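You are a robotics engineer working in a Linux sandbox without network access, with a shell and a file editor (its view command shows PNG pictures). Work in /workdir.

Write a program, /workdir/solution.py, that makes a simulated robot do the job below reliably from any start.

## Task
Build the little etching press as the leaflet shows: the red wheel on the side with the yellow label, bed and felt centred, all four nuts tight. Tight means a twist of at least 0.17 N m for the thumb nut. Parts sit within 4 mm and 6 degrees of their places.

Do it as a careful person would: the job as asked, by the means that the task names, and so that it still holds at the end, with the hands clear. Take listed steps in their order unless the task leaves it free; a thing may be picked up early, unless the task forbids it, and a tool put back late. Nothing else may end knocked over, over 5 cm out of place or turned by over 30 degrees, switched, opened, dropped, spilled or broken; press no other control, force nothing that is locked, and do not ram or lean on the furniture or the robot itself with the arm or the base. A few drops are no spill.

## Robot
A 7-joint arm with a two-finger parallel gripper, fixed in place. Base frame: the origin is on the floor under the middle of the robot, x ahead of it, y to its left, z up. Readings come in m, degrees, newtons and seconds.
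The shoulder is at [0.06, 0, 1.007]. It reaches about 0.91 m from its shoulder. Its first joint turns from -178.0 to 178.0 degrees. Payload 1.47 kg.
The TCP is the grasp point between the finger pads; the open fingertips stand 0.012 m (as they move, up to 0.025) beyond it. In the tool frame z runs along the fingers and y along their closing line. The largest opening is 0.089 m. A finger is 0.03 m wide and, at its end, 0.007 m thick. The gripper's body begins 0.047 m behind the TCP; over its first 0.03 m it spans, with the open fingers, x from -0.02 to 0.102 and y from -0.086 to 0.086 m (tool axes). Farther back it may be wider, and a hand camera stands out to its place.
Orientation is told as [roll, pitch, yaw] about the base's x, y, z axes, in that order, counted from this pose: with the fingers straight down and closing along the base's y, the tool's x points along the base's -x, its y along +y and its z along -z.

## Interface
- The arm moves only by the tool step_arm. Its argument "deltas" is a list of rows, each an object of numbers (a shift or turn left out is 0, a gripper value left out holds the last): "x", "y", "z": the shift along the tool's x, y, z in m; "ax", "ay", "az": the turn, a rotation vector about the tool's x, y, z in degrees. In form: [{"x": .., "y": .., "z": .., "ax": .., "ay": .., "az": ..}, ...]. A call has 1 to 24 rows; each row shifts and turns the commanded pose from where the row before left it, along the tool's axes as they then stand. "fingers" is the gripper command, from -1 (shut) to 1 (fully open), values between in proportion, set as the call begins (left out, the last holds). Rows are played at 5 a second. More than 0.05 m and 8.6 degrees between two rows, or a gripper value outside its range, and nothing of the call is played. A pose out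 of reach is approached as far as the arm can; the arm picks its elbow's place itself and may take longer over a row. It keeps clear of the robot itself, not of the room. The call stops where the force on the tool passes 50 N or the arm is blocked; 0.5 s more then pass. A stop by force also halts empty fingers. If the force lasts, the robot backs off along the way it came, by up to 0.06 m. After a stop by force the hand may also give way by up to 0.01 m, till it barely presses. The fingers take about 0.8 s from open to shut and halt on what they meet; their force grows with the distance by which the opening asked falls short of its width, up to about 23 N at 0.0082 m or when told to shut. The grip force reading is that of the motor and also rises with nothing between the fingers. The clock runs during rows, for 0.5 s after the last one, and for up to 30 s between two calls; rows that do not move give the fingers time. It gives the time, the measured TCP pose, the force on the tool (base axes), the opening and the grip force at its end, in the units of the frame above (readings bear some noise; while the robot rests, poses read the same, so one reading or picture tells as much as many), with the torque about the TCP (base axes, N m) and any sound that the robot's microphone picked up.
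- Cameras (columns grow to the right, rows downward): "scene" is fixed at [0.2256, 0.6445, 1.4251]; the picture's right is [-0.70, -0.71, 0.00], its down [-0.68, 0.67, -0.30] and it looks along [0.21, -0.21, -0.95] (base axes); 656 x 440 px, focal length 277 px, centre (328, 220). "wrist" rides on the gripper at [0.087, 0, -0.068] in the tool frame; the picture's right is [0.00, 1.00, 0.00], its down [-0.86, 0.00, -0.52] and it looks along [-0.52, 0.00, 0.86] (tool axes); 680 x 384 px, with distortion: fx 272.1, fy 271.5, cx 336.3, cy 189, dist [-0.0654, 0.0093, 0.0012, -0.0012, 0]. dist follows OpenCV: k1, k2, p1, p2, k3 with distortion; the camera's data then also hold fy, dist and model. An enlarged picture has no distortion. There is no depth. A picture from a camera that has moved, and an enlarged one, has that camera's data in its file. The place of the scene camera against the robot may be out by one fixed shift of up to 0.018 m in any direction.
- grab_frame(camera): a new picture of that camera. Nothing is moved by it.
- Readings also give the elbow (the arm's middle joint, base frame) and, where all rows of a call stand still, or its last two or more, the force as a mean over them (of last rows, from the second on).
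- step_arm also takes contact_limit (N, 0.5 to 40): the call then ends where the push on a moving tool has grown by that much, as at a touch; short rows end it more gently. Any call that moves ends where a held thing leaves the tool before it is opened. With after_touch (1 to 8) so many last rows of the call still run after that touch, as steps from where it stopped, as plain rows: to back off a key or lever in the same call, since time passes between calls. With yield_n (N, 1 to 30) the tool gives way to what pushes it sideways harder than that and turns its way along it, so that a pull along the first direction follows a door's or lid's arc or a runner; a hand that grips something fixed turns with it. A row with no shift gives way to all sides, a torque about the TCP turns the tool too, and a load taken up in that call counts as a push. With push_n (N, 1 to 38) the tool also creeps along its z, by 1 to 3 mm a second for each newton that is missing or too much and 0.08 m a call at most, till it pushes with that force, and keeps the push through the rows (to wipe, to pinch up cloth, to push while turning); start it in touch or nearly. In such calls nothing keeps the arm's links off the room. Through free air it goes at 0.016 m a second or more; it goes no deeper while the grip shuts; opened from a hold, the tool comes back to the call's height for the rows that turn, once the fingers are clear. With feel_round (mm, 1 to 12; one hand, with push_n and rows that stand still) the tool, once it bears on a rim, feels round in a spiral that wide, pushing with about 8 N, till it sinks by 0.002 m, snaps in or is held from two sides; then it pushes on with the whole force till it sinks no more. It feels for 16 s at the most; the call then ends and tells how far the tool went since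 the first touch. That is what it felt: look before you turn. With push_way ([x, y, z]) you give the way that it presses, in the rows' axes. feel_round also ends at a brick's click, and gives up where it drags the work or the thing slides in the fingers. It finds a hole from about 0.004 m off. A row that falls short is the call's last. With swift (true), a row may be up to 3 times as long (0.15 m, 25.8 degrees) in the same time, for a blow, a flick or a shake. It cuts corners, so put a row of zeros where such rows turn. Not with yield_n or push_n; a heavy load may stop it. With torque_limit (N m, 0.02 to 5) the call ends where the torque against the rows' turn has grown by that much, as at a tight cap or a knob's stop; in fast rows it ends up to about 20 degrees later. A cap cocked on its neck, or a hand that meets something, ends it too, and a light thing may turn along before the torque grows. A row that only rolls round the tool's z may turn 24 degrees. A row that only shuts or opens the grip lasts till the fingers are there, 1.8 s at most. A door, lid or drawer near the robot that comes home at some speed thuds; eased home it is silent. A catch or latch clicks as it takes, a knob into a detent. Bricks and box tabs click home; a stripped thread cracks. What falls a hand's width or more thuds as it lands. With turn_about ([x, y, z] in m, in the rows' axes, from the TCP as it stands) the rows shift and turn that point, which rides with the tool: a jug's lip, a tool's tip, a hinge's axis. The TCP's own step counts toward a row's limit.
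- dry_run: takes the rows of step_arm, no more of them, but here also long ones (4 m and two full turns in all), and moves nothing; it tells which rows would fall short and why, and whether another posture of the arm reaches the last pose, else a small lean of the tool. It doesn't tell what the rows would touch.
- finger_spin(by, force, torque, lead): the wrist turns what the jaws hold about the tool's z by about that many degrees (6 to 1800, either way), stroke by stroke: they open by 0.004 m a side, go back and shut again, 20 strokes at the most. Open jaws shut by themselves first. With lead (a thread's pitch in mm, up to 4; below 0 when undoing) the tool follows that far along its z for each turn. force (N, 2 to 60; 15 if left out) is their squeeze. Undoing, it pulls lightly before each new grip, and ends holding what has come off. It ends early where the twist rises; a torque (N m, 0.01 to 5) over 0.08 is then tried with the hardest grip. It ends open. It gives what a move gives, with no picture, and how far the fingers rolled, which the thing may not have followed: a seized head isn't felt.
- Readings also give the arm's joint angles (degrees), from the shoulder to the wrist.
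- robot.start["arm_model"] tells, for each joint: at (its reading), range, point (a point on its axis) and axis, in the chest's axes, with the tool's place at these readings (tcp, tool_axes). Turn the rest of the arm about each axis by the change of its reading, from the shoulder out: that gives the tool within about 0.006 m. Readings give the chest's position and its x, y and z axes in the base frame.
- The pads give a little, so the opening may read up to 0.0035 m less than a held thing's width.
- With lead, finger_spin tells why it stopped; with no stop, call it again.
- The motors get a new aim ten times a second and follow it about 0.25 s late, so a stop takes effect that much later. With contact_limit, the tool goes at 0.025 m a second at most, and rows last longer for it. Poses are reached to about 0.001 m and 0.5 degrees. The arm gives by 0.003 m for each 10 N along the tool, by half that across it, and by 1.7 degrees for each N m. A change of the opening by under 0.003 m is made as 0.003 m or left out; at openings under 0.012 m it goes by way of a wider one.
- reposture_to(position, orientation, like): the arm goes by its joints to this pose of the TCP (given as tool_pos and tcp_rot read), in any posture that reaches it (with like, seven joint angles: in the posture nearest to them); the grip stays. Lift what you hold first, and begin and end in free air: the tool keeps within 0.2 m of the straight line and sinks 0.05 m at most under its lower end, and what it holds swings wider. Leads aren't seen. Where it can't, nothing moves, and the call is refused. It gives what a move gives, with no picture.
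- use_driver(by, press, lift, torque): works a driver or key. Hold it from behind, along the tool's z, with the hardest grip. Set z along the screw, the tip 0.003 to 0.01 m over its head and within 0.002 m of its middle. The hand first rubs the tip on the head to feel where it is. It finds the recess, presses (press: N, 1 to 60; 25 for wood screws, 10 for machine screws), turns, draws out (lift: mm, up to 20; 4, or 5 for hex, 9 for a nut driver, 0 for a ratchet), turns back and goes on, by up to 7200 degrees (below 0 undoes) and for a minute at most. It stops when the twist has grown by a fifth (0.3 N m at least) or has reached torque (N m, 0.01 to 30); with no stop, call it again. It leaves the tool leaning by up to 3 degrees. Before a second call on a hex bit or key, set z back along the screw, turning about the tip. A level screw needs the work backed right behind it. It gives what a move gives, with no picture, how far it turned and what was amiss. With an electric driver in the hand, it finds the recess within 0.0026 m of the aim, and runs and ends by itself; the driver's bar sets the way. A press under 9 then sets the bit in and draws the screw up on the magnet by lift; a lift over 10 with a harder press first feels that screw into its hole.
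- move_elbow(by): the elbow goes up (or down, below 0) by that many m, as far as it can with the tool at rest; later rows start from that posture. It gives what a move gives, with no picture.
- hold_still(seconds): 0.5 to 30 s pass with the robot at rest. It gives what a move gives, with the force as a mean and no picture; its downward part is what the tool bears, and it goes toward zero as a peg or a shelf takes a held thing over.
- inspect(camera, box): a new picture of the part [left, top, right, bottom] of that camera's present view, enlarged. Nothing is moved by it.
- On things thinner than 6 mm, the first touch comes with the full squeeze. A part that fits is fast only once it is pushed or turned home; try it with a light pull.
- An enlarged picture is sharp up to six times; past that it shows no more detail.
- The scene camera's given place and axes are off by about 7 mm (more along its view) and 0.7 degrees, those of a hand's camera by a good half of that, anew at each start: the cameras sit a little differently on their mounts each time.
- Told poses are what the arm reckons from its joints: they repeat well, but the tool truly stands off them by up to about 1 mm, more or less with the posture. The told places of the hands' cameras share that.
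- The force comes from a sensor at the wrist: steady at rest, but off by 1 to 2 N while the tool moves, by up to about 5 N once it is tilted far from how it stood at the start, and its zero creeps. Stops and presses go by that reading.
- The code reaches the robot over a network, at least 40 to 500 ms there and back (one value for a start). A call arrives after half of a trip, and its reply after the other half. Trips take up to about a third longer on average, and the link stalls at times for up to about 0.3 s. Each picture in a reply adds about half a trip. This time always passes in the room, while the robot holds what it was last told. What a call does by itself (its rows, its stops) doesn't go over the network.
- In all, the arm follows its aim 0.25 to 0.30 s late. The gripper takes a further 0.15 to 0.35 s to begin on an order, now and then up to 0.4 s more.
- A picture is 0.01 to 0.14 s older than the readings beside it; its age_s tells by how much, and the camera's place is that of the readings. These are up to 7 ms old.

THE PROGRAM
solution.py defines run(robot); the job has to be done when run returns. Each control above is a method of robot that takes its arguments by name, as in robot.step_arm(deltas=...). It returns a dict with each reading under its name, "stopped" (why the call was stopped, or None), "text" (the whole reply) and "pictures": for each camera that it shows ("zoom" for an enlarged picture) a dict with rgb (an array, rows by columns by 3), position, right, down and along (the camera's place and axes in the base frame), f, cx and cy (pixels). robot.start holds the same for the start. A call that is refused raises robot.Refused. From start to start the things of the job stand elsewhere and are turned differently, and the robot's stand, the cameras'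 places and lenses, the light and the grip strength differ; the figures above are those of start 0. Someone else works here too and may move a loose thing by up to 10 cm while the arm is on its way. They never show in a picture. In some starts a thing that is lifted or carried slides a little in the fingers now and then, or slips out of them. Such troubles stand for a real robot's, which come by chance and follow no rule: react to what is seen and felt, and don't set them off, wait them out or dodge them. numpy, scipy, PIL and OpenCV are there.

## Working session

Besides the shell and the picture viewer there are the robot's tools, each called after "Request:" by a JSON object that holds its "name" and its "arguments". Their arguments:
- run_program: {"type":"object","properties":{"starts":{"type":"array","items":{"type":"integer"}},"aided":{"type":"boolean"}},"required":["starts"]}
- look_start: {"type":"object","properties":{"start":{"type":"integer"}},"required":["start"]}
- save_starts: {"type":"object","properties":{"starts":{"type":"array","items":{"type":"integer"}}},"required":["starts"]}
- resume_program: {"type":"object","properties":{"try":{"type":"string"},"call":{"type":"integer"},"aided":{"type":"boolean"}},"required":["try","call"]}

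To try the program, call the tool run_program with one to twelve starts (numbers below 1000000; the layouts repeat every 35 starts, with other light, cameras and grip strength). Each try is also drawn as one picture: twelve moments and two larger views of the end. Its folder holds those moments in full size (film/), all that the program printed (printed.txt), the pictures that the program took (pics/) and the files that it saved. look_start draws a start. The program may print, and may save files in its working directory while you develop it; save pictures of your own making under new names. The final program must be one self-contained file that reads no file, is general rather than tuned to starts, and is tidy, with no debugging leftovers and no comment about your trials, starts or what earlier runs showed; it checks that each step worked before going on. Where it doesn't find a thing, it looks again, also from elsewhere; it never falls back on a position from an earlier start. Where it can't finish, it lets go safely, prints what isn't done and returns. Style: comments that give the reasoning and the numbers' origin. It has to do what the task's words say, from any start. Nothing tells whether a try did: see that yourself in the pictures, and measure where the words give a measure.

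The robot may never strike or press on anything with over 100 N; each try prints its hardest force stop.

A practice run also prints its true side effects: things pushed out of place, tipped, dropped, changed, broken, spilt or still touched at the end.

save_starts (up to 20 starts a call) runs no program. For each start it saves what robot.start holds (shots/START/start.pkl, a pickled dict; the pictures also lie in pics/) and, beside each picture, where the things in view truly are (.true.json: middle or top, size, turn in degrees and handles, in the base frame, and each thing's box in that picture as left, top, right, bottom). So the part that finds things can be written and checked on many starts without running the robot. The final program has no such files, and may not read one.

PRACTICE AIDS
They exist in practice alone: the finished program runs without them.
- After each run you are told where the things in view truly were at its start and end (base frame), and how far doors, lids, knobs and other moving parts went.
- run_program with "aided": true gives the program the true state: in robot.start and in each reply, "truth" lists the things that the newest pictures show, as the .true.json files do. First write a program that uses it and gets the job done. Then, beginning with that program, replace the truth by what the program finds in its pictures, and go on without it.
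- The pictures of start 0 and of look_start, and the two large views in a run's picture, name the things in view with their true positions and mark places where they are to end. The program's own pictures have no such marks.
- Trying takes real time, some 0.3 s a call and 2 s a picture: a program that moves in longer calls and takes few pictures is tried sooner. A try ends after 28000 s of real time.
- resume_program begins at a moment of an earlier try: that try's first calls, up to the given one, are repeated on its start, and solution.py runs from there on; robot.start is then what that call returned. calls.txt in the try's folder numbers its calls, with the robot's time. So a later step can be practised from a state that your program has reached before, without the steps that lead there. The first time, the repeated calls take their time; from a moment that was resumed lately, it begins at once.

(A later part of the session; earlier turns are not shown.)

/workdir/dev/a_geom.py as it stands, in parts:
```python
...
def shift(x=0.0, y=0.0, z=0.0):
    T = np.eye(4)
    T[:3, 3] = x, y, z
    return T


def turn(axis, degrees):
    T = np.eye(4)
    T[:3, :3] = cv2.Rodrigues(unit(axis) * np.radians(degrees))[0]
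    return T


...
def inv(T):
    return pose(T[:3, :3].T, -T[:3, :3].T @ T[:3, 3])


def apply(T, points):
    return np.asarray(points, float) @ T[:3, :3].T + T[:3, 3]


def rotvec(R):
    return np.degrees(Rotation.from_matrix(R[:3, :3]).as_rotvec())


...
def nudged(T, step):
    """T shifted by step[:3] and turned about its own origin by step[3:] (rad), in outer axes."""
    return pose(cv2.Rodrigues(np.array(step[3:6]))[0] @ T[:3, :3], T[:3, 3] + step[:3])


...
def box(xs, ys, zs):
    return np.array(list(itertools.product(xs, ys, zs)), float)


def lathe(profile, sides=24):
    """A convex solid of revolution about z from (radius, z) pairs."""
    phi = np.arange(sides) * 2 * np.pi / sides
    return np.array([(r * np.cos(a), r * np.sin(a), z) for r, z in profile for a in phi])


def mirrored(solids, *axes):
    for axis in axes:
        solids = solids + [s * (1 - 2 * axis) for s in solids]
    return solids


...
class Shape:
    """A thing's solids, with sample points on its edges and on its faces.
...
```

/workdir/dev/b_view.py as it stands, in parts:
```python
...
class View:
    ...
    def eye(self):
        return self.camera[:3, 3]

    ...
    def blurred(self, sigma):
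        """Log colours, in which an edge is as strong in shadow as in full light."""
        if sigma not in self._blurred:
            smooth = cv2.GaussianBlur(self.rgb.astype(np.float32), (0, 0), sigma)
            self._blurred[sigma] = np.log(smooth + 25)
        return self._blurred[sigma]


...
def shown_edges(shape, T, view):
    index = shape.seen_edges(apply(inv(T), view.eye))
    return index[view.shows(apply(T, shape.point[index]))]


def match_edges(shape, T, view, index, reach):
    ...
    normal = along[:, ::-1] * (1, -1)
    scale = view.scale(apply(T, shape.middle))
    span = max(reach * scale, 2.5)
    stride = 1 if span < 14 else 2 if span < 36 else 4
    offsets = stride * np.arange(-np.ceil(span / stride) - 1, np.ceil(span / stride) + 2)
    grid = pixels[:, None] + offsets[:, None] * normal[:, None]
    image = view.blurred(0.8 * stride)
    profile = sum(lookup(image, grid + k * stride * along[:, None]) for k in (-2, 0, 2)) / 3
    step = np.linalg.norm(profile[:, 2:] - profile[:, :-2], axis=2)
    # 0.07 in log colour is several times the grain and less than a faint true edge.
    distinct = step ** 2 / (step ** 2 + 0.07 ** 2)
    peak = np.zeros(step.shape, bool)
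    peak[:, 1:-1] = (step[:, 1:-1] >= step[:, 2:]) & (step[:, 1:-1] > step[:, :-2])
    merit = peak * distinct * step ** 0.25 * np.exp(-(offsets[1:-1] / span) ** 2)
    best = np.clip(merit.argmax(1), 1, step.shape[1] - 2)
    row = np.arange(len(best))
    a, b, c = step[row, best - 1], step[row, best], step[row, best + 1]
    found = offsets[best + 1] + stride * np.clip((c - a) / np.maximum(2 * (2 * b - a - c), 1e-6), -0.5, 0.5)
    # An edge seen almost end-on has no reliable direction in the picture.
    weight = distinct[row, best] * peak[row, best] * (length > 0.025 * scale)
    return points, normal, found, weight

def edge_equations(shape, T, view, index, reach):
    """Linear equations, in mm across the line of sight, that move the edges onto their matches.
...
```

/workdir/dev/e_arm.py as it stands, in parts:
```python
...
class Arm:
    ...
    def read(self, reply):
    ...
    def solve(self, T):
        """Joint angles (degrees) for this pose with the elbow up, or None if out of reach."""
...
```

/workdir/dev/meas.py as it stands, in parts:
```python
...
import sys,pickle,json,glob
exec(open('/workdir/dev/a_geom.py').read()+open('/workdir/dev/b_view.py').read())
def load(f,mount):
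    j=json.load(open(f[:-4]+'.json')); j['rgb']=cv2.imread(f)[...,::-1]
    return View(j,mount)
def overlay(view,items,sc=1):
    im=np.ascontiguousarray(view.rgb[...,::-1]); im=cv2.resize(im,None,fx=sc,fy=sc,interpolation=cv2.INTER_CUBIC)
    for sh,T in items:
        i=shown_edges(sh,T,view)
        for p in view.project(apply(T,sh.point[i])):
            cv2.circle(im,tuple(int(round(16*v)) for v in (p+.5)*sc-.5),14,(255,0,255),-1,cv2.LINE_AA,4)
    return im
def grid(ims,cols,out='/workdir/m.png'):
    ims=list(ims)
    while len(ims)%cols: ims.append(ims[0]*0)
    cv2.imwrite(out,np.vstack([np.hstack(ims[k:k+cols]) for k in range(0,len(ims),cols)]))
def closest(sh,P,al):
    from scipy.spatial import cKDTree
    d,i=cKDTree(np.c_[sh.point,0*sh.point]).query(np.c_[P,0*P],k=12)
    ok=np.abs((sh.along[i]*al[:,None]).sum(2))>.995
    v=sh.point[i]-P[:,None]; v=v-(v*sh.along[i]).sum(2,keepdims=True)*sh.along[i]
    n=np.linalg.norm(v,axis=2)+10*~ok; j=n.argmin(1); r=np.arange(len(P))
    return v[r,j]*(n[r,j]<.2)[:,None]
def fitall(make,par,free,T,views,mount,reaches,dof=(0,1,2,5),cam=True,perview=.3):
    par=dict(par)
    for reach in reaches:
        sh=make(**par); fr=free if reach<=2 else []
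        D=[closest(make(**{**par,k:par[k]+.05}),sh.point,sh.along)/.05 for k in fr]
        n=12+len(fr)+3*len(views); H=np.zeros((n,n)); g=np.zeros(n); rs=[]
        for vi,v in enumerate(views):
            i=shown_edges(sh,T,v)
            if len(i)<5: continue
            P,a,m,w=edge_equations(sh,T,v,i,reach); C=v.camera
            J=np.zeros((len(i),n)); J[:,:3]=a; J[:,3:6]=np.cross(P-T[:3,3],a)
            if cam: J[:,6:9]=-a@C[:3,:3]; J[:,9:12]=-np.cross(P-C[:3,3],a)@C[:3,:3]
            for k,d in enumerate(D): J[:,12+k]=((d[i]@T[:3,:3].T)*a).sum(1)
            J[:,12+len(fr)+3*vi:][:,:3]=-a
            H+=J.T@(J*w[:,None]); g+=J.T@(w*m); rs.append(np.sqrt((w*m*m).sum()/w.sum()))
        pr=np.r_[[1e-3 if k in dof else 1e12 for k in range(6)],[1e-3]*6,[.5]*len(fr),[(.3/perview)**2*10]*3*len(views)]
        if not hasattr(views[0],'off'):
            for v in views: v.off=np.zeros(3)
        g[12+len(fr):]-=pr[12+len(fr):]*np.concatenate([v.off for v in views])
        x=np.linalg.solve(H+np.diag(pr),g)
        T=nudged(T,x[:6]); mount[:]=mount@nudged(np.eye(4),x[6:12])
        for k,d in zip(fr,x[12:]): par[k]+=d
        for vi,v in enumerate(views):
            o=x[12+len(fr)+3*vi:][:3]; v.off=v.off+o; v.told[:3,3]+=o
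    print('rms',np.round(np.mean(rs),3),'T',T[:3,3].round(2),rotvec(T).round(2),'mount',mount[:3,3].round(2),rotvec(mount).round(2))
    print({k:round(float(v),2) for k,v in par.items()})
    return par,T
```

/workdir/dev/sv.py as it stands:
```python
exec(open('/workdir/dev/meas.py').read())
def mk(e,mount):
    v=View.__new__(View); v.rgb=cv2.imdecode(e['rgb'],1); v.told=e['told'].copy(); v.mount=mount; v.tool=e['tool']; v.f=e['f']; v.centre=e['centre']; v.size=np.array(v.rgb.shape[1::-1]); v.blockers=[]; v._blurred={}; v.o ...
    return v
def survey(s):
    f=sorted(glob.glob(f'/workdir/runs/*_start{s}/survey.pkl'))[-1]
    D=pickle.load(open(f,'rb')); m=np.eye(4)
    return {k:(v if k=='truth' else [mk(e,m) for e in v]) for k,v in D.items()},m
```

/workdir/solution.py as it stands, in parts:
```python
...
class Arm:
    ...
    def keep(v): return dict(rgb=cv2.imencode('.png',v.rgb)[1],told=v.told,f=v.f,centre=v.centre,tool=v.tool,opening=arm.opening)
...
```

View /workdir/m.png

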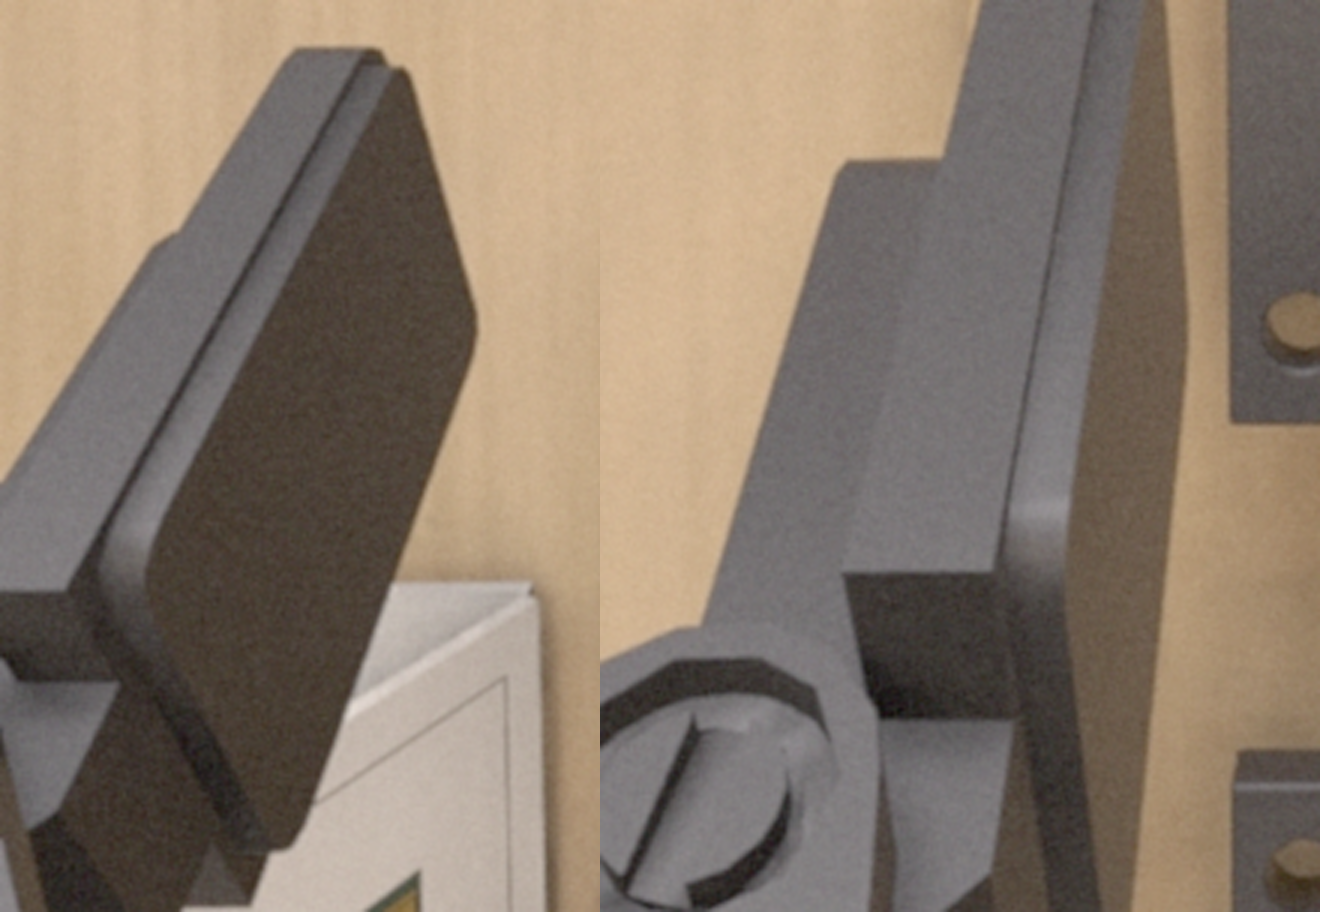

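```bash
cd /workdir; python3 - <<'E'
s=open('dev/b_view.py').read()
s=s.replace('''        """Log colours, in which an edge is as strong in shadow as in full light."""
        if sigma not in self._blurred:
            smooth = cv2.GaussianBlur(self.rgb.astype(np.float32), (0, 0), sigma)
            self._blurred[sigma] = np.log(smooth + 25)
''','''        if sigma not in self._blurred:
            self._blurred[sigma] = cv2.GaussianBlur(self.rgb.astype(np.float32), (0, 0), sigma)
''')
s=s.replace('''    step = np.linalg.norm(profile[:, 2:] - profile[:, :-2], axis=2)
    # 0.07 in log colour is several times the grain and less than a faint true edge.
    distinct = step ** 2 / (step ** 2 + 0.07 ** 2)
''','''    change = profile[:, 2:] - profile[:, :-2]
    step = np.linalg.norm(change, axis=2)
    # Taken relative to the brightness, an edge is as strong in shadow as in full
    # light. 7 % is several times the grain and less than a faint true edge.
    contrast = np.linalg.norm(change / (profile[:, 1:-1] + 25), axis=2)
    distinct = contrast ** 2 / (contrast ** 2 + 0.07 ** 2)
''')
s=s.replace("merit = peak * distinct * step ** 0.25 *","merit = peak * distinct * contrast ** 0.25 *")
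open('dev/b_view.py','w').write(s)
E
cat > dev/m_joint.py <<'E'
exec(open('/workdir/dev/sv.py').read())
def prism(outline,axis,a,b): return np.array([np.insert(p,axis,t) for p in outline for t in (a,b)],float)
def frame(bx,by,bz,px,sx,yi,yo,pz,cx,cz,sz,stx,sty,stz,str_,tr,tz,ri,ro,ry,rz,ly,lz,lx0,lx1,ly0,ly1,lyt):
    post=np.array([(x,y,z) for y in(yi,yo) for x,z in((sx,bz),(px,bz),(px,pz),(sx+cx,pz),(sx,pz-cz))])
    stud=lathe([(str_,pz),(str_,tz),(tr,stz)],18)+(stx,sty,0)
    lip=np.array([(x,y,z) for x in(ri,ro) for y,z in((ly,rz),(ry,rz),(ry,lz),(lyt,lz))])
    green=[box((-bx,bx),(-by,by),(0,bz))]+mirrored([post],X,Y)+mirrored([box((-sx,sx),(yi,yo),(bz,sz))],Y)+mirrored([box((ri,ro),(-ry,ry),(bz,rz))],X)
    lab=np.array([(lx0,-ly0,bz),(lx1,-ly0,bz),(lx1,-ly1,bz),(lx0,-ly1,bz)])
    return Shape([('green',green),('steel',mirrored([stud],X,Y)),('black',mirrored([lip],X,Y))],[(lab,Z)],3)
par=dict(bx=95,by=46,bz=8,px=36.2,sx=8.6,yi=32.5,yo=42.5,pz=92.2,cx=2,cz=3.5,sz=20,stx=27.5,sty=37.5,stz=109,str_=3,tr=2,tz=107,ri=62,ro=72,ry=33,rz=45,ly=28,lz=50,lx0=43.5,lx1=92.5,ly0=34.5,ly1=45.5,lyt=30)
if __name__=='__main__':
  out={}
  for s in list(range(11))+[13]:
    D,m=survey(s); t=[t for t in D['truth'] if t['name']=='press frame'][0]
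    T=shift(1000*t['centre'][0],1000*t['centre'][1],740)@turn(Z,t['yaw'])
    V=D['cal']+D['pano']
    p,T=fitall(frame,par,[],T,V,m,[8,8,6,6,4,4,3,3,2,2,1.5,1.5,1,1,1],dof=(0,1,5),perview=.5)
    print(s,t['centre'],t['yaw'],np.round([v.off for v in V],1).tolist())
    out[s]=(T,m.copy(),[v.off for v in V])
  pickle.dump(out,open('dev/cal1.pkl','wb'))
E
sed -i 's/^    print({k:round/    if free: print({k:round/' dev/meas.py; time python3 dev/m_joint.py
```

```text
rms 0.317 T [365.21 510.55 740.  ] [  0.    0.  133.1] mount [ 0.75 -2.2  -6.09] [ 0.12 -0.18 -0.26]
0 [0.364, 0.51, 0.795] 133.0 [[0.2, 0.8, -0.1], [0.3, 0.2, -0.4], [0.9, -0.3, 0.3], [-0.0, -0.1, -0.2], [1.1, -2.0, -0.1], [-0.3, -0.4, -0.1], [-2.2, 1.9, 0.0]]
rms 0.318 T [364.45 501.92 740.  ] [ -0.     0.   -46.52] mount [-3.3  -0.67 -4.43] [-0.03  0.08 -0.04]
1 [0.363, 0.502, 0.795] -46.0 [[-0.4, 0.8, 0.3], [0.2, 0.3, -0.7], [0.8, 0.1, 0.2], [0.2, -0.1, 0.2], [1.4, -2.3, -0.0], [-0.5, -0.4, -0.1], [-1.7, 1.6, -0.6]]
rms 0.335 T [261.49 359.62 740.  ] [-0.    0.   23.26] mount [ 2.64 -1.16  7.67] [0.23 0.17 0.38]
2 [0.261, 0.361, 0.795] 24.0 [[-0.1, 1.0, 0.4], [0.8, -1.2, -1.6], [0.5, -0.5, -0.1], [0.5, 0.1, -0.0], [-0.7, 0.5, 0.5], [0.6, -1.3, 0.0], [-1.5, 1.4, 0.5]]
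rms 0.337 T [370.18 424.48 740.  ] [ -0.    0.  -50.2] mount [-3.95  3.31  0.6 ] [-0.26 -0.1   0.23]
3 [0.371, 0.424, 0.795] -50.0 [[-0.2, 0.8, 0.3], [-0.6, 0.5, -1.4], [1.1, -0.1, 0.2], [0.0, 0.3, -0.1], [1.4, -2.0, 0.0], [-0.6, -0.2, 0.2], [-1.0, 0.7, 0.1]]
rms 0.319 T [330.75 449.48 740.  ] [  0.   -0.  -50.8] mount [ -1.58  -1.68 -12.01] [ 0.33 -0.02  0.18]
4 [0.33, 0.449, 0.795] -51.0 [[-0.3, 0.5, 0.1], [0.3, 0.1, -0.8], [0.2, 0.5, -0.4], [0.3, -0.3, 0.2], [1.4, -2.1, 0.3], [0.1, -0.4, 0.7], [-2.0, 1.7, -0.5]]
rms 0.311 T [318.38 458.35 740.  ] [  0.     0.   -49.54] mount [-4.77 -1.96 -6.9 ] [ 0.12  0.04 -0.07]
5 [0.318, 0.458, 0.795] -49.0 [[-0.4, 0.6, 0.2], [0.2, 0.2, -0.7], [0.3, 0.3, -0.6], [0.5, 0.1, -0.4], [1.7, -2.7, 0.2], [-0.1, -0.4, 0.8], [-2.1, 1.8, -0.1]]
rms 0.41 T [381.61 434.89 740.  ] [ -0.     0.   -44.71] mount [-12.2    3.74   7.37] [-0.52  0.16  0.49]
6 [0.371, 0.429, 0.795] -45.0 [[-3.4, -1.2, -1.0], [0.5, 0.2, 0.1], [0.5, 0.1, 0.4], [-0.1, 0.0, -0.3], [0.8, 0.3, 0.3], [0.8, 0.4, 0.2], [0.9, 0.2, 0.4]]
rms 0.346 T [343.62 460.27 740.  ] [ -0.     0.   -43.05] mount [ 0.68 -1.21 -3.92] [ 0.1  -0.15  0.14]
7 [0.343, 0.46, 0.795] -43.0 [[-0.2, 0.9, -0.0], [0.1, 0.3, -1.0], [0.9, -0.1, 0.5], [0.2, 0.0, -0.0], [1.6, -2.4, -0.2], [-0.1, -0.7, 0.2], [-2.5, 1.9, -0.1]]
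rms 0.322 T [226.41 400.88 740.  ] [  -0.     -0.   -148.09] mount [0.7  1.37 6.36] [-0.09 -0.38 -0.08]
8 [0.226, 0.4, 0.795] -148.0 [[-0.7, 0.5, 0.3], [0.0, -0.3, -1.0], [0.5, -0.1, 0.4], [0.4, 0.5, -0.2], [1.5, -1.1, -0.2], [-0.1, -0.6, 0.4], [-1.7, 1.2, 0.2]]
rms 0.323 T [329.41 525.48 740.  ] [  0.    -0.   -41.22] mount [ 3.96 -0.21  1.65] [0.57 0.23 0.18]
9 [0.329, 0.526, 0.795] -41.0 [[1.7, -0.6, 0.1], [0.3, 0.5, -0.7], [-0.2, -0.4, -0.3], [-0.9, -0.5, -0.3], [0.1, -0.1, 0.6], [0.4, -0.4, 0.7], [-1.4, 1.5, 0.2]]
rms 0.375 T [510.21 189.99 740.  ] [  0.     0.   -93.49] mount [-0.58 -5.67  0.21] [ 0.06 -0.43  0.6 ]
10 [0.508, 0.19, 0.795] -93.0 [[0.8, 2.4, -0.4], [3.3, 1.8, -0.9], [2.5, -1.4, -1.1], [1.5, -0.7, -1.2], [-1.0, -2.2, -0.1], [-3.8, 1.1, 0.1], [-3.3, -1.0, 0.3]]
rms 0.321 T [307.6  486.43 740.  ] [ -0.     0.   -43.49] mount [-0.09  0.1  -2.98] [0.1  0.05 0.06]
13 [0.307, 0.486, 0.795] -43.0 [[-0.3, 0.6, -0.0], [0.2, 0.2, -1.0], [0.4, 0.4, -0.3], [0.3, -0.2, 0.5], [1.6, -2.3, 0.2], [-0.4, -0.4, 0.3], [-1.7, 1.7, -0.2]]
real	0m29.870s
user	0m28.729s
sys	0m0.421s
```

```bash
cd /workdir; cat > dev/m_joint2.py <<'E'
__name__='x'
exec(open('/workdir/dev/m_joint.py').read())
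C=pickle.load(open('dev/cal1.pkl','rb'))
S=[]
for s in (0,1,2,3,4,5,7,8,9,13):
    D,m=survey(s); m[:]=C[s][1]; V=D['cal']+D['pano']
    for v in V: v.off=np.zeros(6); v.f0=v.f; v.told0=v.told.copy()
    S.append(dict(s=s,T=C[s][0],m=m,V=V,D=D))
fs=0
free=list(par)
for it,reach in enumerate([3,2,2,1.5,1.5,1.5,1,1,1,1,1,1,.8,.8,.8,.8]):
    sh=frame(**par); fr=free if it>2 else []
    Dp=[closest(frame(**{**par,k:par[k]+.05}),sh.point,sh.along)/.05 for k in fr]
    ng=len(fr)+1; HG=np.diag([.5]*len(fr)+[1e-3]); gG=np.zeros(ng); keep=[]; rs=[]
    for st in S:
        V,T=st['V'],st['T']; nl=12+6*len(V); n=nl+ng; H=np.zeros((n,n)); g=np.zeros(n)
        for vi,v in enumerate(V):
            i=shown_edges(sh,T,v)
            if len(i)<5: continue
            P,a,m,w=edge_equations(sh,T,v,i,reach); Cm=v.camera
            J=np.zeros((len(i),n)); J[:,:3]=a; J[:,3:6]=np.cross(P-T[:3,3],a)
            J[:,6:9]=-a@Cm[:3,:3]; J[:,9:12]=-np.cross(P-Cm[:3,3],a)@Cm[:3,:3]
            J[:,12+6*vi:][:,:3]=-a; J[:,15+6*vi:][:,:3]=-np.cross(P-Cm[:3,3],a)
            for k,d in enumerate(Dp): J[:,nl+k]=((d[i]@T[:3,:3].T)*a).sum(1)
            loc=apply(inv(Cm),P); J[:,-1]=((a@Cm[:3,:3])[:,:2]*loc[:,:2]).sum(1)
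            H+=J.T@(J*w[:,None]); g+=J.T@(w*m); rs.append(np.sqrt((w*m*m).sum()/w.sum()))
        pr=np.r_[1e-3,1e-3,1e12,1e12,1e12,1e-3,[1e-3]*6,np.tile([1/.4**2]*3+[1/np.radians(.05)**2]*3,len(V))]
        g[12:nl]-=pr[12:]*np.concatenate([v.off for v in V])
        A=H[:nl,:nl]+np.diag(pr); B=H[:nl,nl:]; Ai=np.linalg.inv(A)
        HG+=H[nl:,nl:]-B.T@Ai@B; gG+=g[nl:]-B.T@Ai@g[:nl]; keep.append((Ai,B,g[:nl]))
    if len(sys.argv)>1: HG[-1,-1]+=1e12
    xg=np.linalg.solve(HG,gG)
    for k,d in zip(fr,xg): par[k]+=d
    fs+=xg[-1]
    for st,(Ai,B,g) in zip(S,keep):
        x=Ai@(g-B@xg); st['T']=nudged(st['T'],x[:6]); st['m'][:]=st['m']@nudged(np.eye(4),x[6:12])
        for vi,v in enumerate(st['V']):
            v.off=v.off+x[12+6*vi:][:6]; v.told=nudged(v.told0,v.off); v.f=v.f0*(1+fs)
    print(it,np.mean(rs).round(3),'fs',round(fs,4))
print({k:round(float(v),2) for k,v in par.items()})
for st in S:
    t=st['D']['truth'][0]
    print(st['s'],st['T'][:2,3].round(1),t['centre'][:2],st['m'][:3,3].round(1),rotvec(st['m']).round(2))
    print('    ',[(v.off[:3].round(1).tolist(),np.degrees(v.off[3:]).round(2).tolist()) for v in st['V'][-3:]])
pickle.dump((par,fs,{st['s']:(st['T'],st['m']) for st in S}),open('dev/cal2.pkl','wb'))
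E
time python3 dev/m_joint2.py
```

```text
0 0.758 fs -0.0049
1 0.513 fs -0.0069
2 0.489 fs -0.0075
3 0.4 fs -0.0032
4 0.378 fs -0.0023
5 0.369 fs -0.0019
6 0.306 fs -0.0016
7 0.301 fs -0.0017
8 0.296 fs -0.0016
9 0.294 fs -0.0017
10 0.292 fs -0.0018
11 0.293 fs -0.0019
12 0.289 fs -0.0019
13 0.29 fs -0.0018
14 0.29 fs -0.0019
15 0.291 fs -0.0017
{'bx': 94.49, 'by': 45.41, 'bz': 6.59, 'px': 36.45, 'sx': 8.47, 'yi': 32.1, 'yo': 41.93, 'pz': 90.01, 'cx': 1.78, 'cz': 3.33, 'sz': 18.35, 'stx': 27.07, 'sty': 37.03, 'stz': 106.2, 'str_': 2.95, 'tr': 1.95, 'tz': 103.02, 'ri': 61.29, 'ro': 70.86, 'ry': 32.79, 'rz': 43.62, 'ly': 27.53, 'lz': 47.91, 'lx0': 42.99, 'lx1': 91.3, 'ly0': 34.08, 'ly1': 45.18, 'lyt': 29.8}
0 [365.1 510.6] [0.364, 0.51] [ 0.7 -3.6 -0.7] [ 0.1  -0.16 -0.29]
     [([-0.2, -0.3, -0.1], [-0.01, 0.03, 0.04]), ([-0.4, -0.3, -0.3], [-0.0, 0.04, -0.01]), ([-0.3, -0.1, 0.2], [-0.03, 0.01, -0.0])]
1 [364.6 501.9] [0.363, 0.502] [-3.1 -2.3  1.2] [-0.07  0.05 -0.06]
     [([-0.1, -0.5, -0.1], [-0.04, 0.01, 0.02]), ([-0.4, -0.4, -0.1], [-0.02, 0.03, -0.01]), ([-0.3, -0.1, -0.4], [0.01, 0.03, 0.01])]
2 [261.3 360. ] [0.261, 0.361] [ 2.9 -2.6 13.1] [0.22 0.12 0.39]
     [([-1.0, 0.6, 0.8], [0.13, 0.11, 0.04]), ([-0.1, -0.7, -0.1], [-0.04, -0.01, -0.03]), ([-0.2, 0.0, -0.1], [0.01, -0.02, -0.01])]
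3 [370.5 424.2] [0.371, 0.424] [-4.4  1.6  6.3] [-0.3  -0.04  0.19]
     [([-0.1, -0.1, -0.1], [0.0, 0.02, 0.02]), ([-0.4, -0.3, 0.0], [-0.01, 0.03, 0.0]), ([-0.1, -0.4, 0.2], [-0.05, -0.02, -0.02])]
4 [330.7 449.6] [0.33, 0.449] [-1.5 -3.3 -6.5] [ 0.29 -0.06  0.2 ]
     [([-0.3, -0.3, 0.1], [-0.02, 0.05, 0.02]), ([-0.2, -0.3, 0.2], [-0.02, 0.01, -0.02]), ([-0.3, 0.1, -0.5], [0.03, 0.04, -0.03])]
5 [318.5 458.4] [0.318, 0.458] [-4.8 -3.6 -1.6] [ 0.08 -0.02 -0.05]
     [([-0.7, 0.0, 0.3], [0.0, 0.09, 0.02]), ([-0.1, -0.3, -0.1], [-0.03, 0.02, -0.01]), ([-0.3, -0.1, -0.3], [0.03, 0.02, -0.01])]
7 [343.7 460.2] [0.343, 0.46] [ 0.3 -2.7  1.3] [ 0.07 -0.09  0.1 ]
     [([-0.4, -0.0, 0.1], [-0.01, 0.03, 0.0]), ([-0.2, -0.5, -0.3], [-0.03, 0.03, -0.01]), ([-0.4, -0.2, 0.2], [-0.05, 0.01, -0.01])]
8 [226.4 400.9] [0.226, 0.4] [ 0.7  0.1 11.7] [-0.07 -0.42 -0.05]
     [([-0.3, 0.2, -0.0], [0.03, -0.03, 0.07]), ([-0.2, -0.5, 0.1], [-0.03, 0.02, -0.03]), ([-0.2, -0.3, -0.2], [-0.01, 0.0, -0.03])]
9 [330.  525.5] [0.329, 0.526] [ 4.3 -2.1  6.8] [0.57 0.24 0.23]
     [([-0.3, -0.3, -0.0], [-0.01, 0.02, 0.0]), ([-0.2, -0.2, -0.3], [-0.01, 0.03, -0.01]), ([-0.3, 0.0, -0.1], [0.01, 0.03, 0.01])]
13 [307.7 486.4] [0.307, 0.486] [-0.3 -1.4  2.5] [0.07 0.06 0.05]
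     [([-0.1, -0.4, -0.1], [-0.03, 0.02, 0.02]), ([-0.4, -0.3, -0.1], [-0.02, 0.03, -0.0]), ([-0.3, -0.0, -0.2], [0.01, 0.03, -0.01])]
real	0m51.772s
user	0m50.292s
sys	0m0.820s
```

```bash
cd /workdir; cat > dev/m_joint3.py <<'E'
__name__='x'
exec(open('/workdir/dev/m_joint.py').read())
par,_,C=pickle.load(open('dev/cal2.pkl','rb'))
def tip(w): return -30+np.sqrt(55**2-(35.465-(88.8-w)/2)**2)
def rr(hx,z0,z1,r):
    a=np.radians([0,30,60,90]); return [(s*(hx-r+r*np.cos(t)),z) for s in(-1,1) for t in a for z in (z1-r+r*np.sin(t),z0+r-r*np.sin(t))]
def finger(y0,ph,pt,pb,pr,y1,fh,ft,fr,y2,sh,sz_,y3):
    return Shape([('black',[prism(rr(ph,pb,pt,pr),1,y0,y1),prism(rr(fh,-46,ft,fr),1,y1,y2),box((-sh,sh),(y2,y3),(-46,sz_))])],spacing=1)
fp=dict(y0=0,ph=15,pt=-1,pb=-39,pr=3,y1=2,fh=16,ft=0,fr=2.5,y2=7,sh=14,sz_=-14,y3=12)
def fposes(v,camtool): # finger poses in world, consistent with the told camera
    tool=v.told0@inv(camtool); w=v.opening
    return [tool@turn(Z,a)@shift(0,w/2,tip(w)) for a in (0,180)]
S=[]
for s in C:
    D,m=survey(s); m[:]=C[s][1]; m[:]=m@shift(0,.52*2.5,-.86*2.5); V=D['cal']+D['pano']
    allv=V+D['fingers']+D['over']
    ct=np.mean([inv(v.tool)@v.told for v in allv],0); ct[:3,:3]=Rotation.from_matrix(ct[:3,:3]).as_matrix()
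    for v in allv: v.off=np.zeros(6); v.f0=v.f; v.told0=v.told.copy()
    S.append(dict(s=s,T=C[s][0],m=m,V=V,D=D,ct=ct))
for k in 'bz pz sz stz tz rz lz'.split(): par[k]+=2
def fmask(sh): return sh.point[:,2]>-34
for it,reach in enumerate([3,3,2,2,1.5,1.5,1.5,1,1,1,1,1,1,.8,.8,.8,.8,.8,.8,.8]):
    sh=frame(**par); fr=list(par) if it>4 else []; fi=finger(**fp); ff=[k for k in fp if k not in('pb',)] if it>4 else []
    Dp=[closest(frame(**{**par,k:par[k]+.05}),sh.point,sh.along)/.05 for k in fr]
    Df=[closest(finger(**{**fp,k:fp[k]+.05}),fi.point,fi.along)/.05 for k in ff]
    ng=len(fr)+len(ff)+1; HG=np.diag([.5]*(ng-1)+[1e-3]); gG=np.zeros(ng); keep=[]; rs=[]; rf=[]
    for st in S:
        V,T=st['V'],st['T']; nl=12+6*len(V); n=nl+ng; H=np.zeros((n,n)); g=np.zeros(n)
        for vi,v in enumerate(V):
            i=shown_edges(sh,T,v)
            if len(i)<5: continue
            P,a,m,w=edge_equations(sh,T,v,i,reach); Cm=v.camera
            J=np.zeros((len(i),n)); J[:,:3]=a; J[:,3:6]=np.cross(P-T[:3,3],a)
            J[:,6:9]=-a@Cm[:3,:3]; J[:,9:12]=-np.cross(P-Cm[:3,3],a)@Cm[:3,:3]
            J[:,12+6*vi:][:,:3]=-a; J[:,15+6*vi:][:,:3]=-np.cross(P-Cm[:3,3],a)
            for k,d in enumerate(Dp): J[:,nl+k]=((d[i]@T[:3,:3].T)*a).sum(1)
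            H+=J.T@(J*w[:,None]); g+=J.T@(w*m); rs.append(np.sqrt((w*m*m).sum()/w.sum()))
        for v in st['D']['fingers']:
          for F in fposes(v,st['ct']):
            i=shown_edges(fi,F,v); i=i[fmask(fi)[i]]
            P,a,m,w=edge_equations(fi,F,v,i,reach*.6); Cm=v.camera; w=w*5
            J=np.zeros((len(i),n)); J[:,6:9]=-a@Cm[:3,:3]; J[:,9:12]=-np.cross(P-Cm[:3,3],a)@Cm[:3,:3]
            for k,d in enumerate(Df): J[:,nl+len(fr)+k]=((d[i]@F[:3,:3].T)*a).sum(1)
            H+=J.T@(J*w[:,None]); g+=J.T@(w*m); rf.append(np.sqrt((w*m*m).sum()/w.sum()))
        pr=np.r_[1e-3,1e-3,1e12,1e12,1e12,1e-3,[1e-3]*6,np.tile([1/.4**2]*3+[1/np.radians(.05)**2]*3,len(V))]
        g[12:nl]-=pr[12:]*np.concatenate([v.off for v in V])
        A=H[:nl,:nl]+np.diag(pr); B=H[:nl,nl:]; Ai=np.linalg.inv(A)
        HG+=H[nl:,nl:]-B.T@Ai@B; gG+=g[nl:]-B.T@Ai@g[:nl]; keep.append((Ai,B,g[:nl]))
    xg=np.linalg.solve(HG,gG)
    for k,d in zip(fr,xg): par[k]+=d
    for k,d in zip(ff,xg[len(fr):]): fp[k]+=d
    for st,(Ai,B,g) in zip(S,keep):
        x=Ai@(g-B@xg); st['T']=nudged(st['T'],x[:6]); st['m'][:]=st['m']@nudged(np.eye(4),x[6:12])
        for vi,v in enumerate(st['V']):
            v.off=v.off+x[12+6*vi:][:6]; v.told=nudged(v.told0,v.off)
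    print(it,np.mean(rs).round(3),np.mean(rf).round(3))
print({k:round(float(v),2) for k,v in par.items()});print({k:round(float(v),2) for k,v in fp.items()})
for st in S:
    t=st['D']['truth'][0]
    print(st['s'],st['T'][:2,3].round(1),t['centre'][:2],(st['ct']@st['m'])[:3,3].round(1),st['ct'][:3,3].round(1),rotvec(st['m']).round(2),np.mean([v.off[:3] for v in st['V']],0).round(2),np.std([v.off[:3] for v in st['V']],0).round(2))
pickle.dump((par,fp,{st['s']:(st['T'],st['m']) for st in S}),open('dev/cal3.pkl','wb'))
st=S[3]; grid([overlay(v,[(fi,F) for F in fposes(v,st['ct'])],2) for v in st['D']['fingers']],1)
E
time python3 dev/m_joint3.py
```

```text
0 0.694 0.429
1 0.578 0.264
2 0.433 0.185
3 0.426 0.178
4 0.352 0.152
5 0.349 0.15
6 0.343 0.102
7 0.292 0.082
8 0.29 0.08
9 0.288 0.08
10 0.289 0.08
11 0.288 0.078
12 0.289 0.078
13 0.286 0.073
14 0.286 0.072
15 0.287 0.073
16 0.286 0.076
17 0.286 0.076
18 0.286 0.07
19 0.286 0.07
{'bx': 94.32, 'by': 45.33, 'bz': 6.36, 'px': 36.82, 'sx': 8.44, 'yi': 32.04, 'yo': 41.83, 'pz': 89.7, 'cx': 1.78, 'cz': 3.33, 'sz': 18.15, 'stx': 27.03, 'sty': 36.95, 'stz': 105.81, 'str_': 2.93, 'tr': 1.94, 'tz': 101.14, 'ri': 61.16, 'ro': 70.69, 'ry': 32.72, 'rz': 43.36, 'ly': 27.48, 'lz': 47.64, 'lx0': 42.86, 'lx1': 91.1, 'ly0': 33.99, 'ly1': 45.08, 'lyt': 29.73}
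{'y0': 0.05, 'ph': 14.61, 'pt': 2.47, 'pb': -39.0, 'pr': 2.58, 'y1': 2.17, 'fh': 15.73, 'ft': 4.03, 'fr': 3.85, 'y2': 7.12, 'sh': 7.61, 'sz_': -5.05, 'y3': 14.1}
0 [365.2 510.5] [0.364, 0.51] [ 89.5   1.2 -65.3] [ 86.3   0.3 -67.2] [ 0.14 -0.22 -0.32] [ 0.   -0.   -0.08] [0.29 0.35 0.2 ]
1 [364.5 501.7] [0.363, 0.502] [ 87.5  -2.9 -64.7] [ 86.7   0.  -67.1] [-0.03  0.05 -0.09] [-0.    0.   -0.18] [0.33 0.38 0.24]
2 [261.3 360. ] [0.261, 0.361] [ 81.8   2.9 -53.9] [ 86.6  -0.2 -67.4] [0.26 0.2  0.24] [-0.    0.    0.13] [0.58 0.3  0.15]
3 [370.6 424.2] [0.371, 0.424] [ 81.4  -3.6 -62.2] [ 86.4   0.2 -67.4] [-0.25 -0.13  0.2 ] [0.   0.   0.02] [0.3  0.36 0.22]
4 [330.7 449.5] [0.33, 0.449] [ 92.5  -1.5 -70.9] [ 86.3  -0.4 -67.2] [ 0.3  -0.09  0.16] [ 0.    0.   -0.21] [0.31 0.26 0.22]
5 [318.4 458.4] [0.318, 0.458] [ 90.   -4.4 -66. ] [ 86.5  -0.3 -67.1] [ 0.12 -0.04 -0.09] [ 0.    0.   -0.01] [0.43 0.35 0.2 ]
7 [343.8 460.2] [0.343, 0.46] [ 87.7   1.  -64. ] [ 86.1  -0.2 -67.4] [ 0.09 -0.21  0.14] [0.   0.   0.03] [0.51 0.32 0.23]
8 [226.4 400.8] [0.226, 0.4] [ 80.3   1.  -57.3] [ 86.4  -0.1 -67.4] [-0.07 -0.43 -0.06] [ 0.   -0.   -0.26] [0.36 0.26 0.11]
9 [329.9 525.5] [0.329, 0.526] [ 84.7   4.6 -60.2] [ 86.5   0.4 -67.2] [0.59 0.24 0.2 ] [-0.    0.   -0.25] [0.2  0.32 0.15]
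13 [307.7 486.3] [0.307, 0.486] [ 86.1   0.1 -63.9] [ 86.5  -0.3 -67.2] [ 0.12 -0.01  0.04] [ 0.    0.   -0.03] [0.43 0.31 0.17]
real	1m12.117s
user	1m9.486s
sys	0m0.875s
```

View /workdir/m.png

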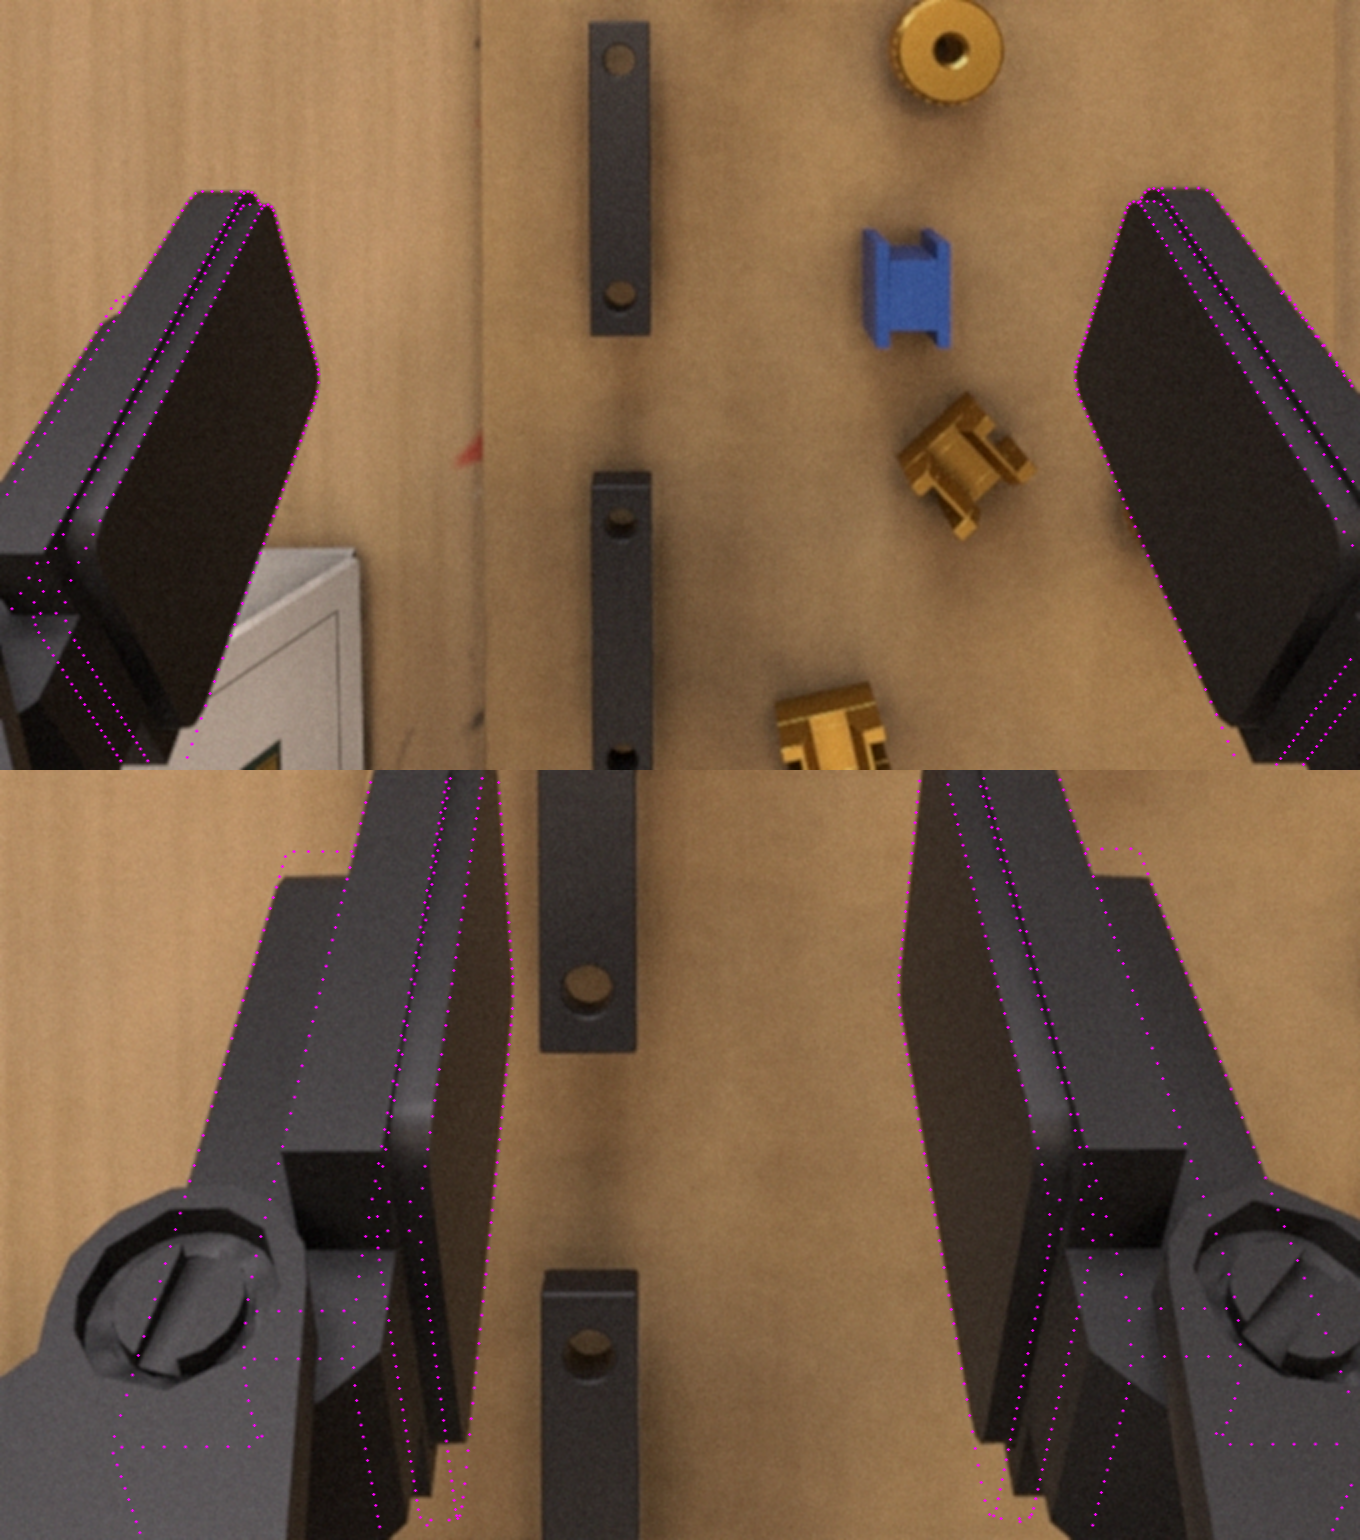

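```bash
cd /workdir; python3 - <<'E'
s=open('dev/m_joint3.py').read()
s=s.replace("par,_,C=pickle.load(open('dev/cal2.pkl','rb'))","par,fp0,C=pickle.load(open('dev/cal3.pkl','rb'))")
s=s.replace("m@shift(0,.52*2.5,-.86*2.5)","m@shift(0,.52*3.6,-.86*3.6)")
s=s.replace("par[k]+=2","par[k]+=3.6")
s=s.replace("def fmask(sh): return sh.point[:,2]>-34","""fp={**fp0,'pt':-1.13,'ft':.43,'pb':-35,'sh':7.6,'sz_':-12}; par.update(tz=107,stz=109,px=36.8)
def fmask(sh): return (sh.point[:,2]>-28)&(sh.point[:,1]<7.5)""")
s=s.replace("k not in('pb',)","k not in('pb','ft','sh','sz_','y3')")
s=s.replace("[3,3,2,2,1.5,1.5,1.5,1,1,1,1,1,1,.8,.8,.8,.8,.8,.8,.8]","[1.5,1.5,1.5,1,1,1,1,1,1,.8,.8,.8,.8,.8]").replace("it>4","it>1")
s=s.replace("dev/cal3.pkl','wb'","dev/cal4.pkl','wb'")
s=s.replace("st=S[3]; grid([overlay(v,[(fi,F) for F in fposes(v,st['ct'])],2) for v in st['D']['fingers']],1)","st=S[3]; grid([overlay(v,[(sh,st['T'])],2) for v in st['D']['cal'][1::2]],1)")
open('dev/m_joint4.py','w').write(s)
E
time python3 dev/m_joint4.py | tail -13
```

```text
13 0.284 0.069
{'bx': 94.33, 'by': 45.26, 'bz': 6.85, 'px': 36.97, 'sx': 8.45, 'yi': 32.05, 'yo': 41.85, 'pz': 90.18, 'cx': 1.77, 'cz': 3.35, 'sz': 18.61, 'stx': 27.0, 'sty': 36.95, 'stz': 106.36, 'str_': 2.92, 'tr': 1.92, 'tz': 101.75, 'ri': 61.18, 'ro': 70.72, 'ry': 32.74, 'rz': 43.81, 'ly': 27.49, 'lz': 48.08, 'lx0': 42.89, 'lx1': 91.14, 'ly0': 33.99, 'ly1': 45.09, 'lyt': 29.74}
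{'y0': 0.06, 'ph': 14.62, 'pt': 1.89, 'pb': -35.0, 'pr': 2.6, 'y1': 2.19, 'fh': 15.73, 'ft': 0.43, 'fr': -0.81, 'y2': 7.13, 'sh': 7.6, 'sz_': -12.0, 'y3': 14.1}
0 [365.2 510.4] [0.364, 0.51] [ 89.5   1.2 -65.9] [ 86.3   0.3 -67.2] [ 0.15 -0.22 -0.32] [-0.   -0.   -0.09] [0.25 0.33 0.18]
1 [364.5 501.7] [0.363, 0.502] [ 87.6  -2.9 -65.3] [ 86.7   0.  -67.1] [-0.02  0.05 -0.08] [-0.   -0.   -0.17] [0.28 0.35 0.23]
2 [261.  360.1] [0.261, 0.361] [ 81.9   2.8 -54.4] [ 86.6  -0.2 -67.4] [0.21 0.25 0.22] [-0.   -0.    0.11] [0.51 0.2  0.18]
3 [370.5 424.2] [0.371, 0.424] [ 81.5  -3.6 -62.8] [ 86.4   0.2 -67.4] [-0.24 -0.14  0.21] [-0.   -0.    0.04] [0.26 0.33 0.22]
4 [330.7 449.4] [0.33, 0.449] [ 92.5  -1.5 -71.5] [ 86.3  -0.4 -67.2] [ 0.3  -0.09  0.17] [-0.  -0.  -0.2] [0.28 0.22 0.22]
5 [318.4 458.3] [0.318, 0.458] [ 90.   -4.4 -66.6] [ 86.5  -0.3 -67.1] [ 0.13 -0.04 -0.07] [-0.   -0.   -0.01] [0.4  0.33 0.2 ]
7 [343.8 460.1] [0.343, 0.46] [ 87.7   1.  -64.6] [ 86.1  -0.2 -67.4] [ 0.09 -0.21  0.15] [-0.   -0.    0.01] [0.43 0.3  0.15]
8 [226.4 400.7] [0.226, 0.4] [ 80.2   1.  -57.9] [ 86.4  -0.1 -67.4] [-0.05 -0.44 -0.07] [-0.   -0.   -0.24] [0.3  0.26 0.12]
9 [329.9 525.4] [0.329, 0.526] [ 84.7   4.6 -60.8] [ 86.5   0.4 -67.2] [0.6  0.24 0.2 ] [-0.   -0.   -0.24] [0.16 0.3  0.14]
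13 [307.7 486.2] [0.307, 0.486] [ 86.1   0.2 -64.5] [ 86.5  -0.3 -67.2] [ 0.13 -0.01  0.05] [-0.   -0.   -0.02] [0.39 0.28 0.17]
real	0m51.923s
user	0m50.597s
sys	0m0.852s
```

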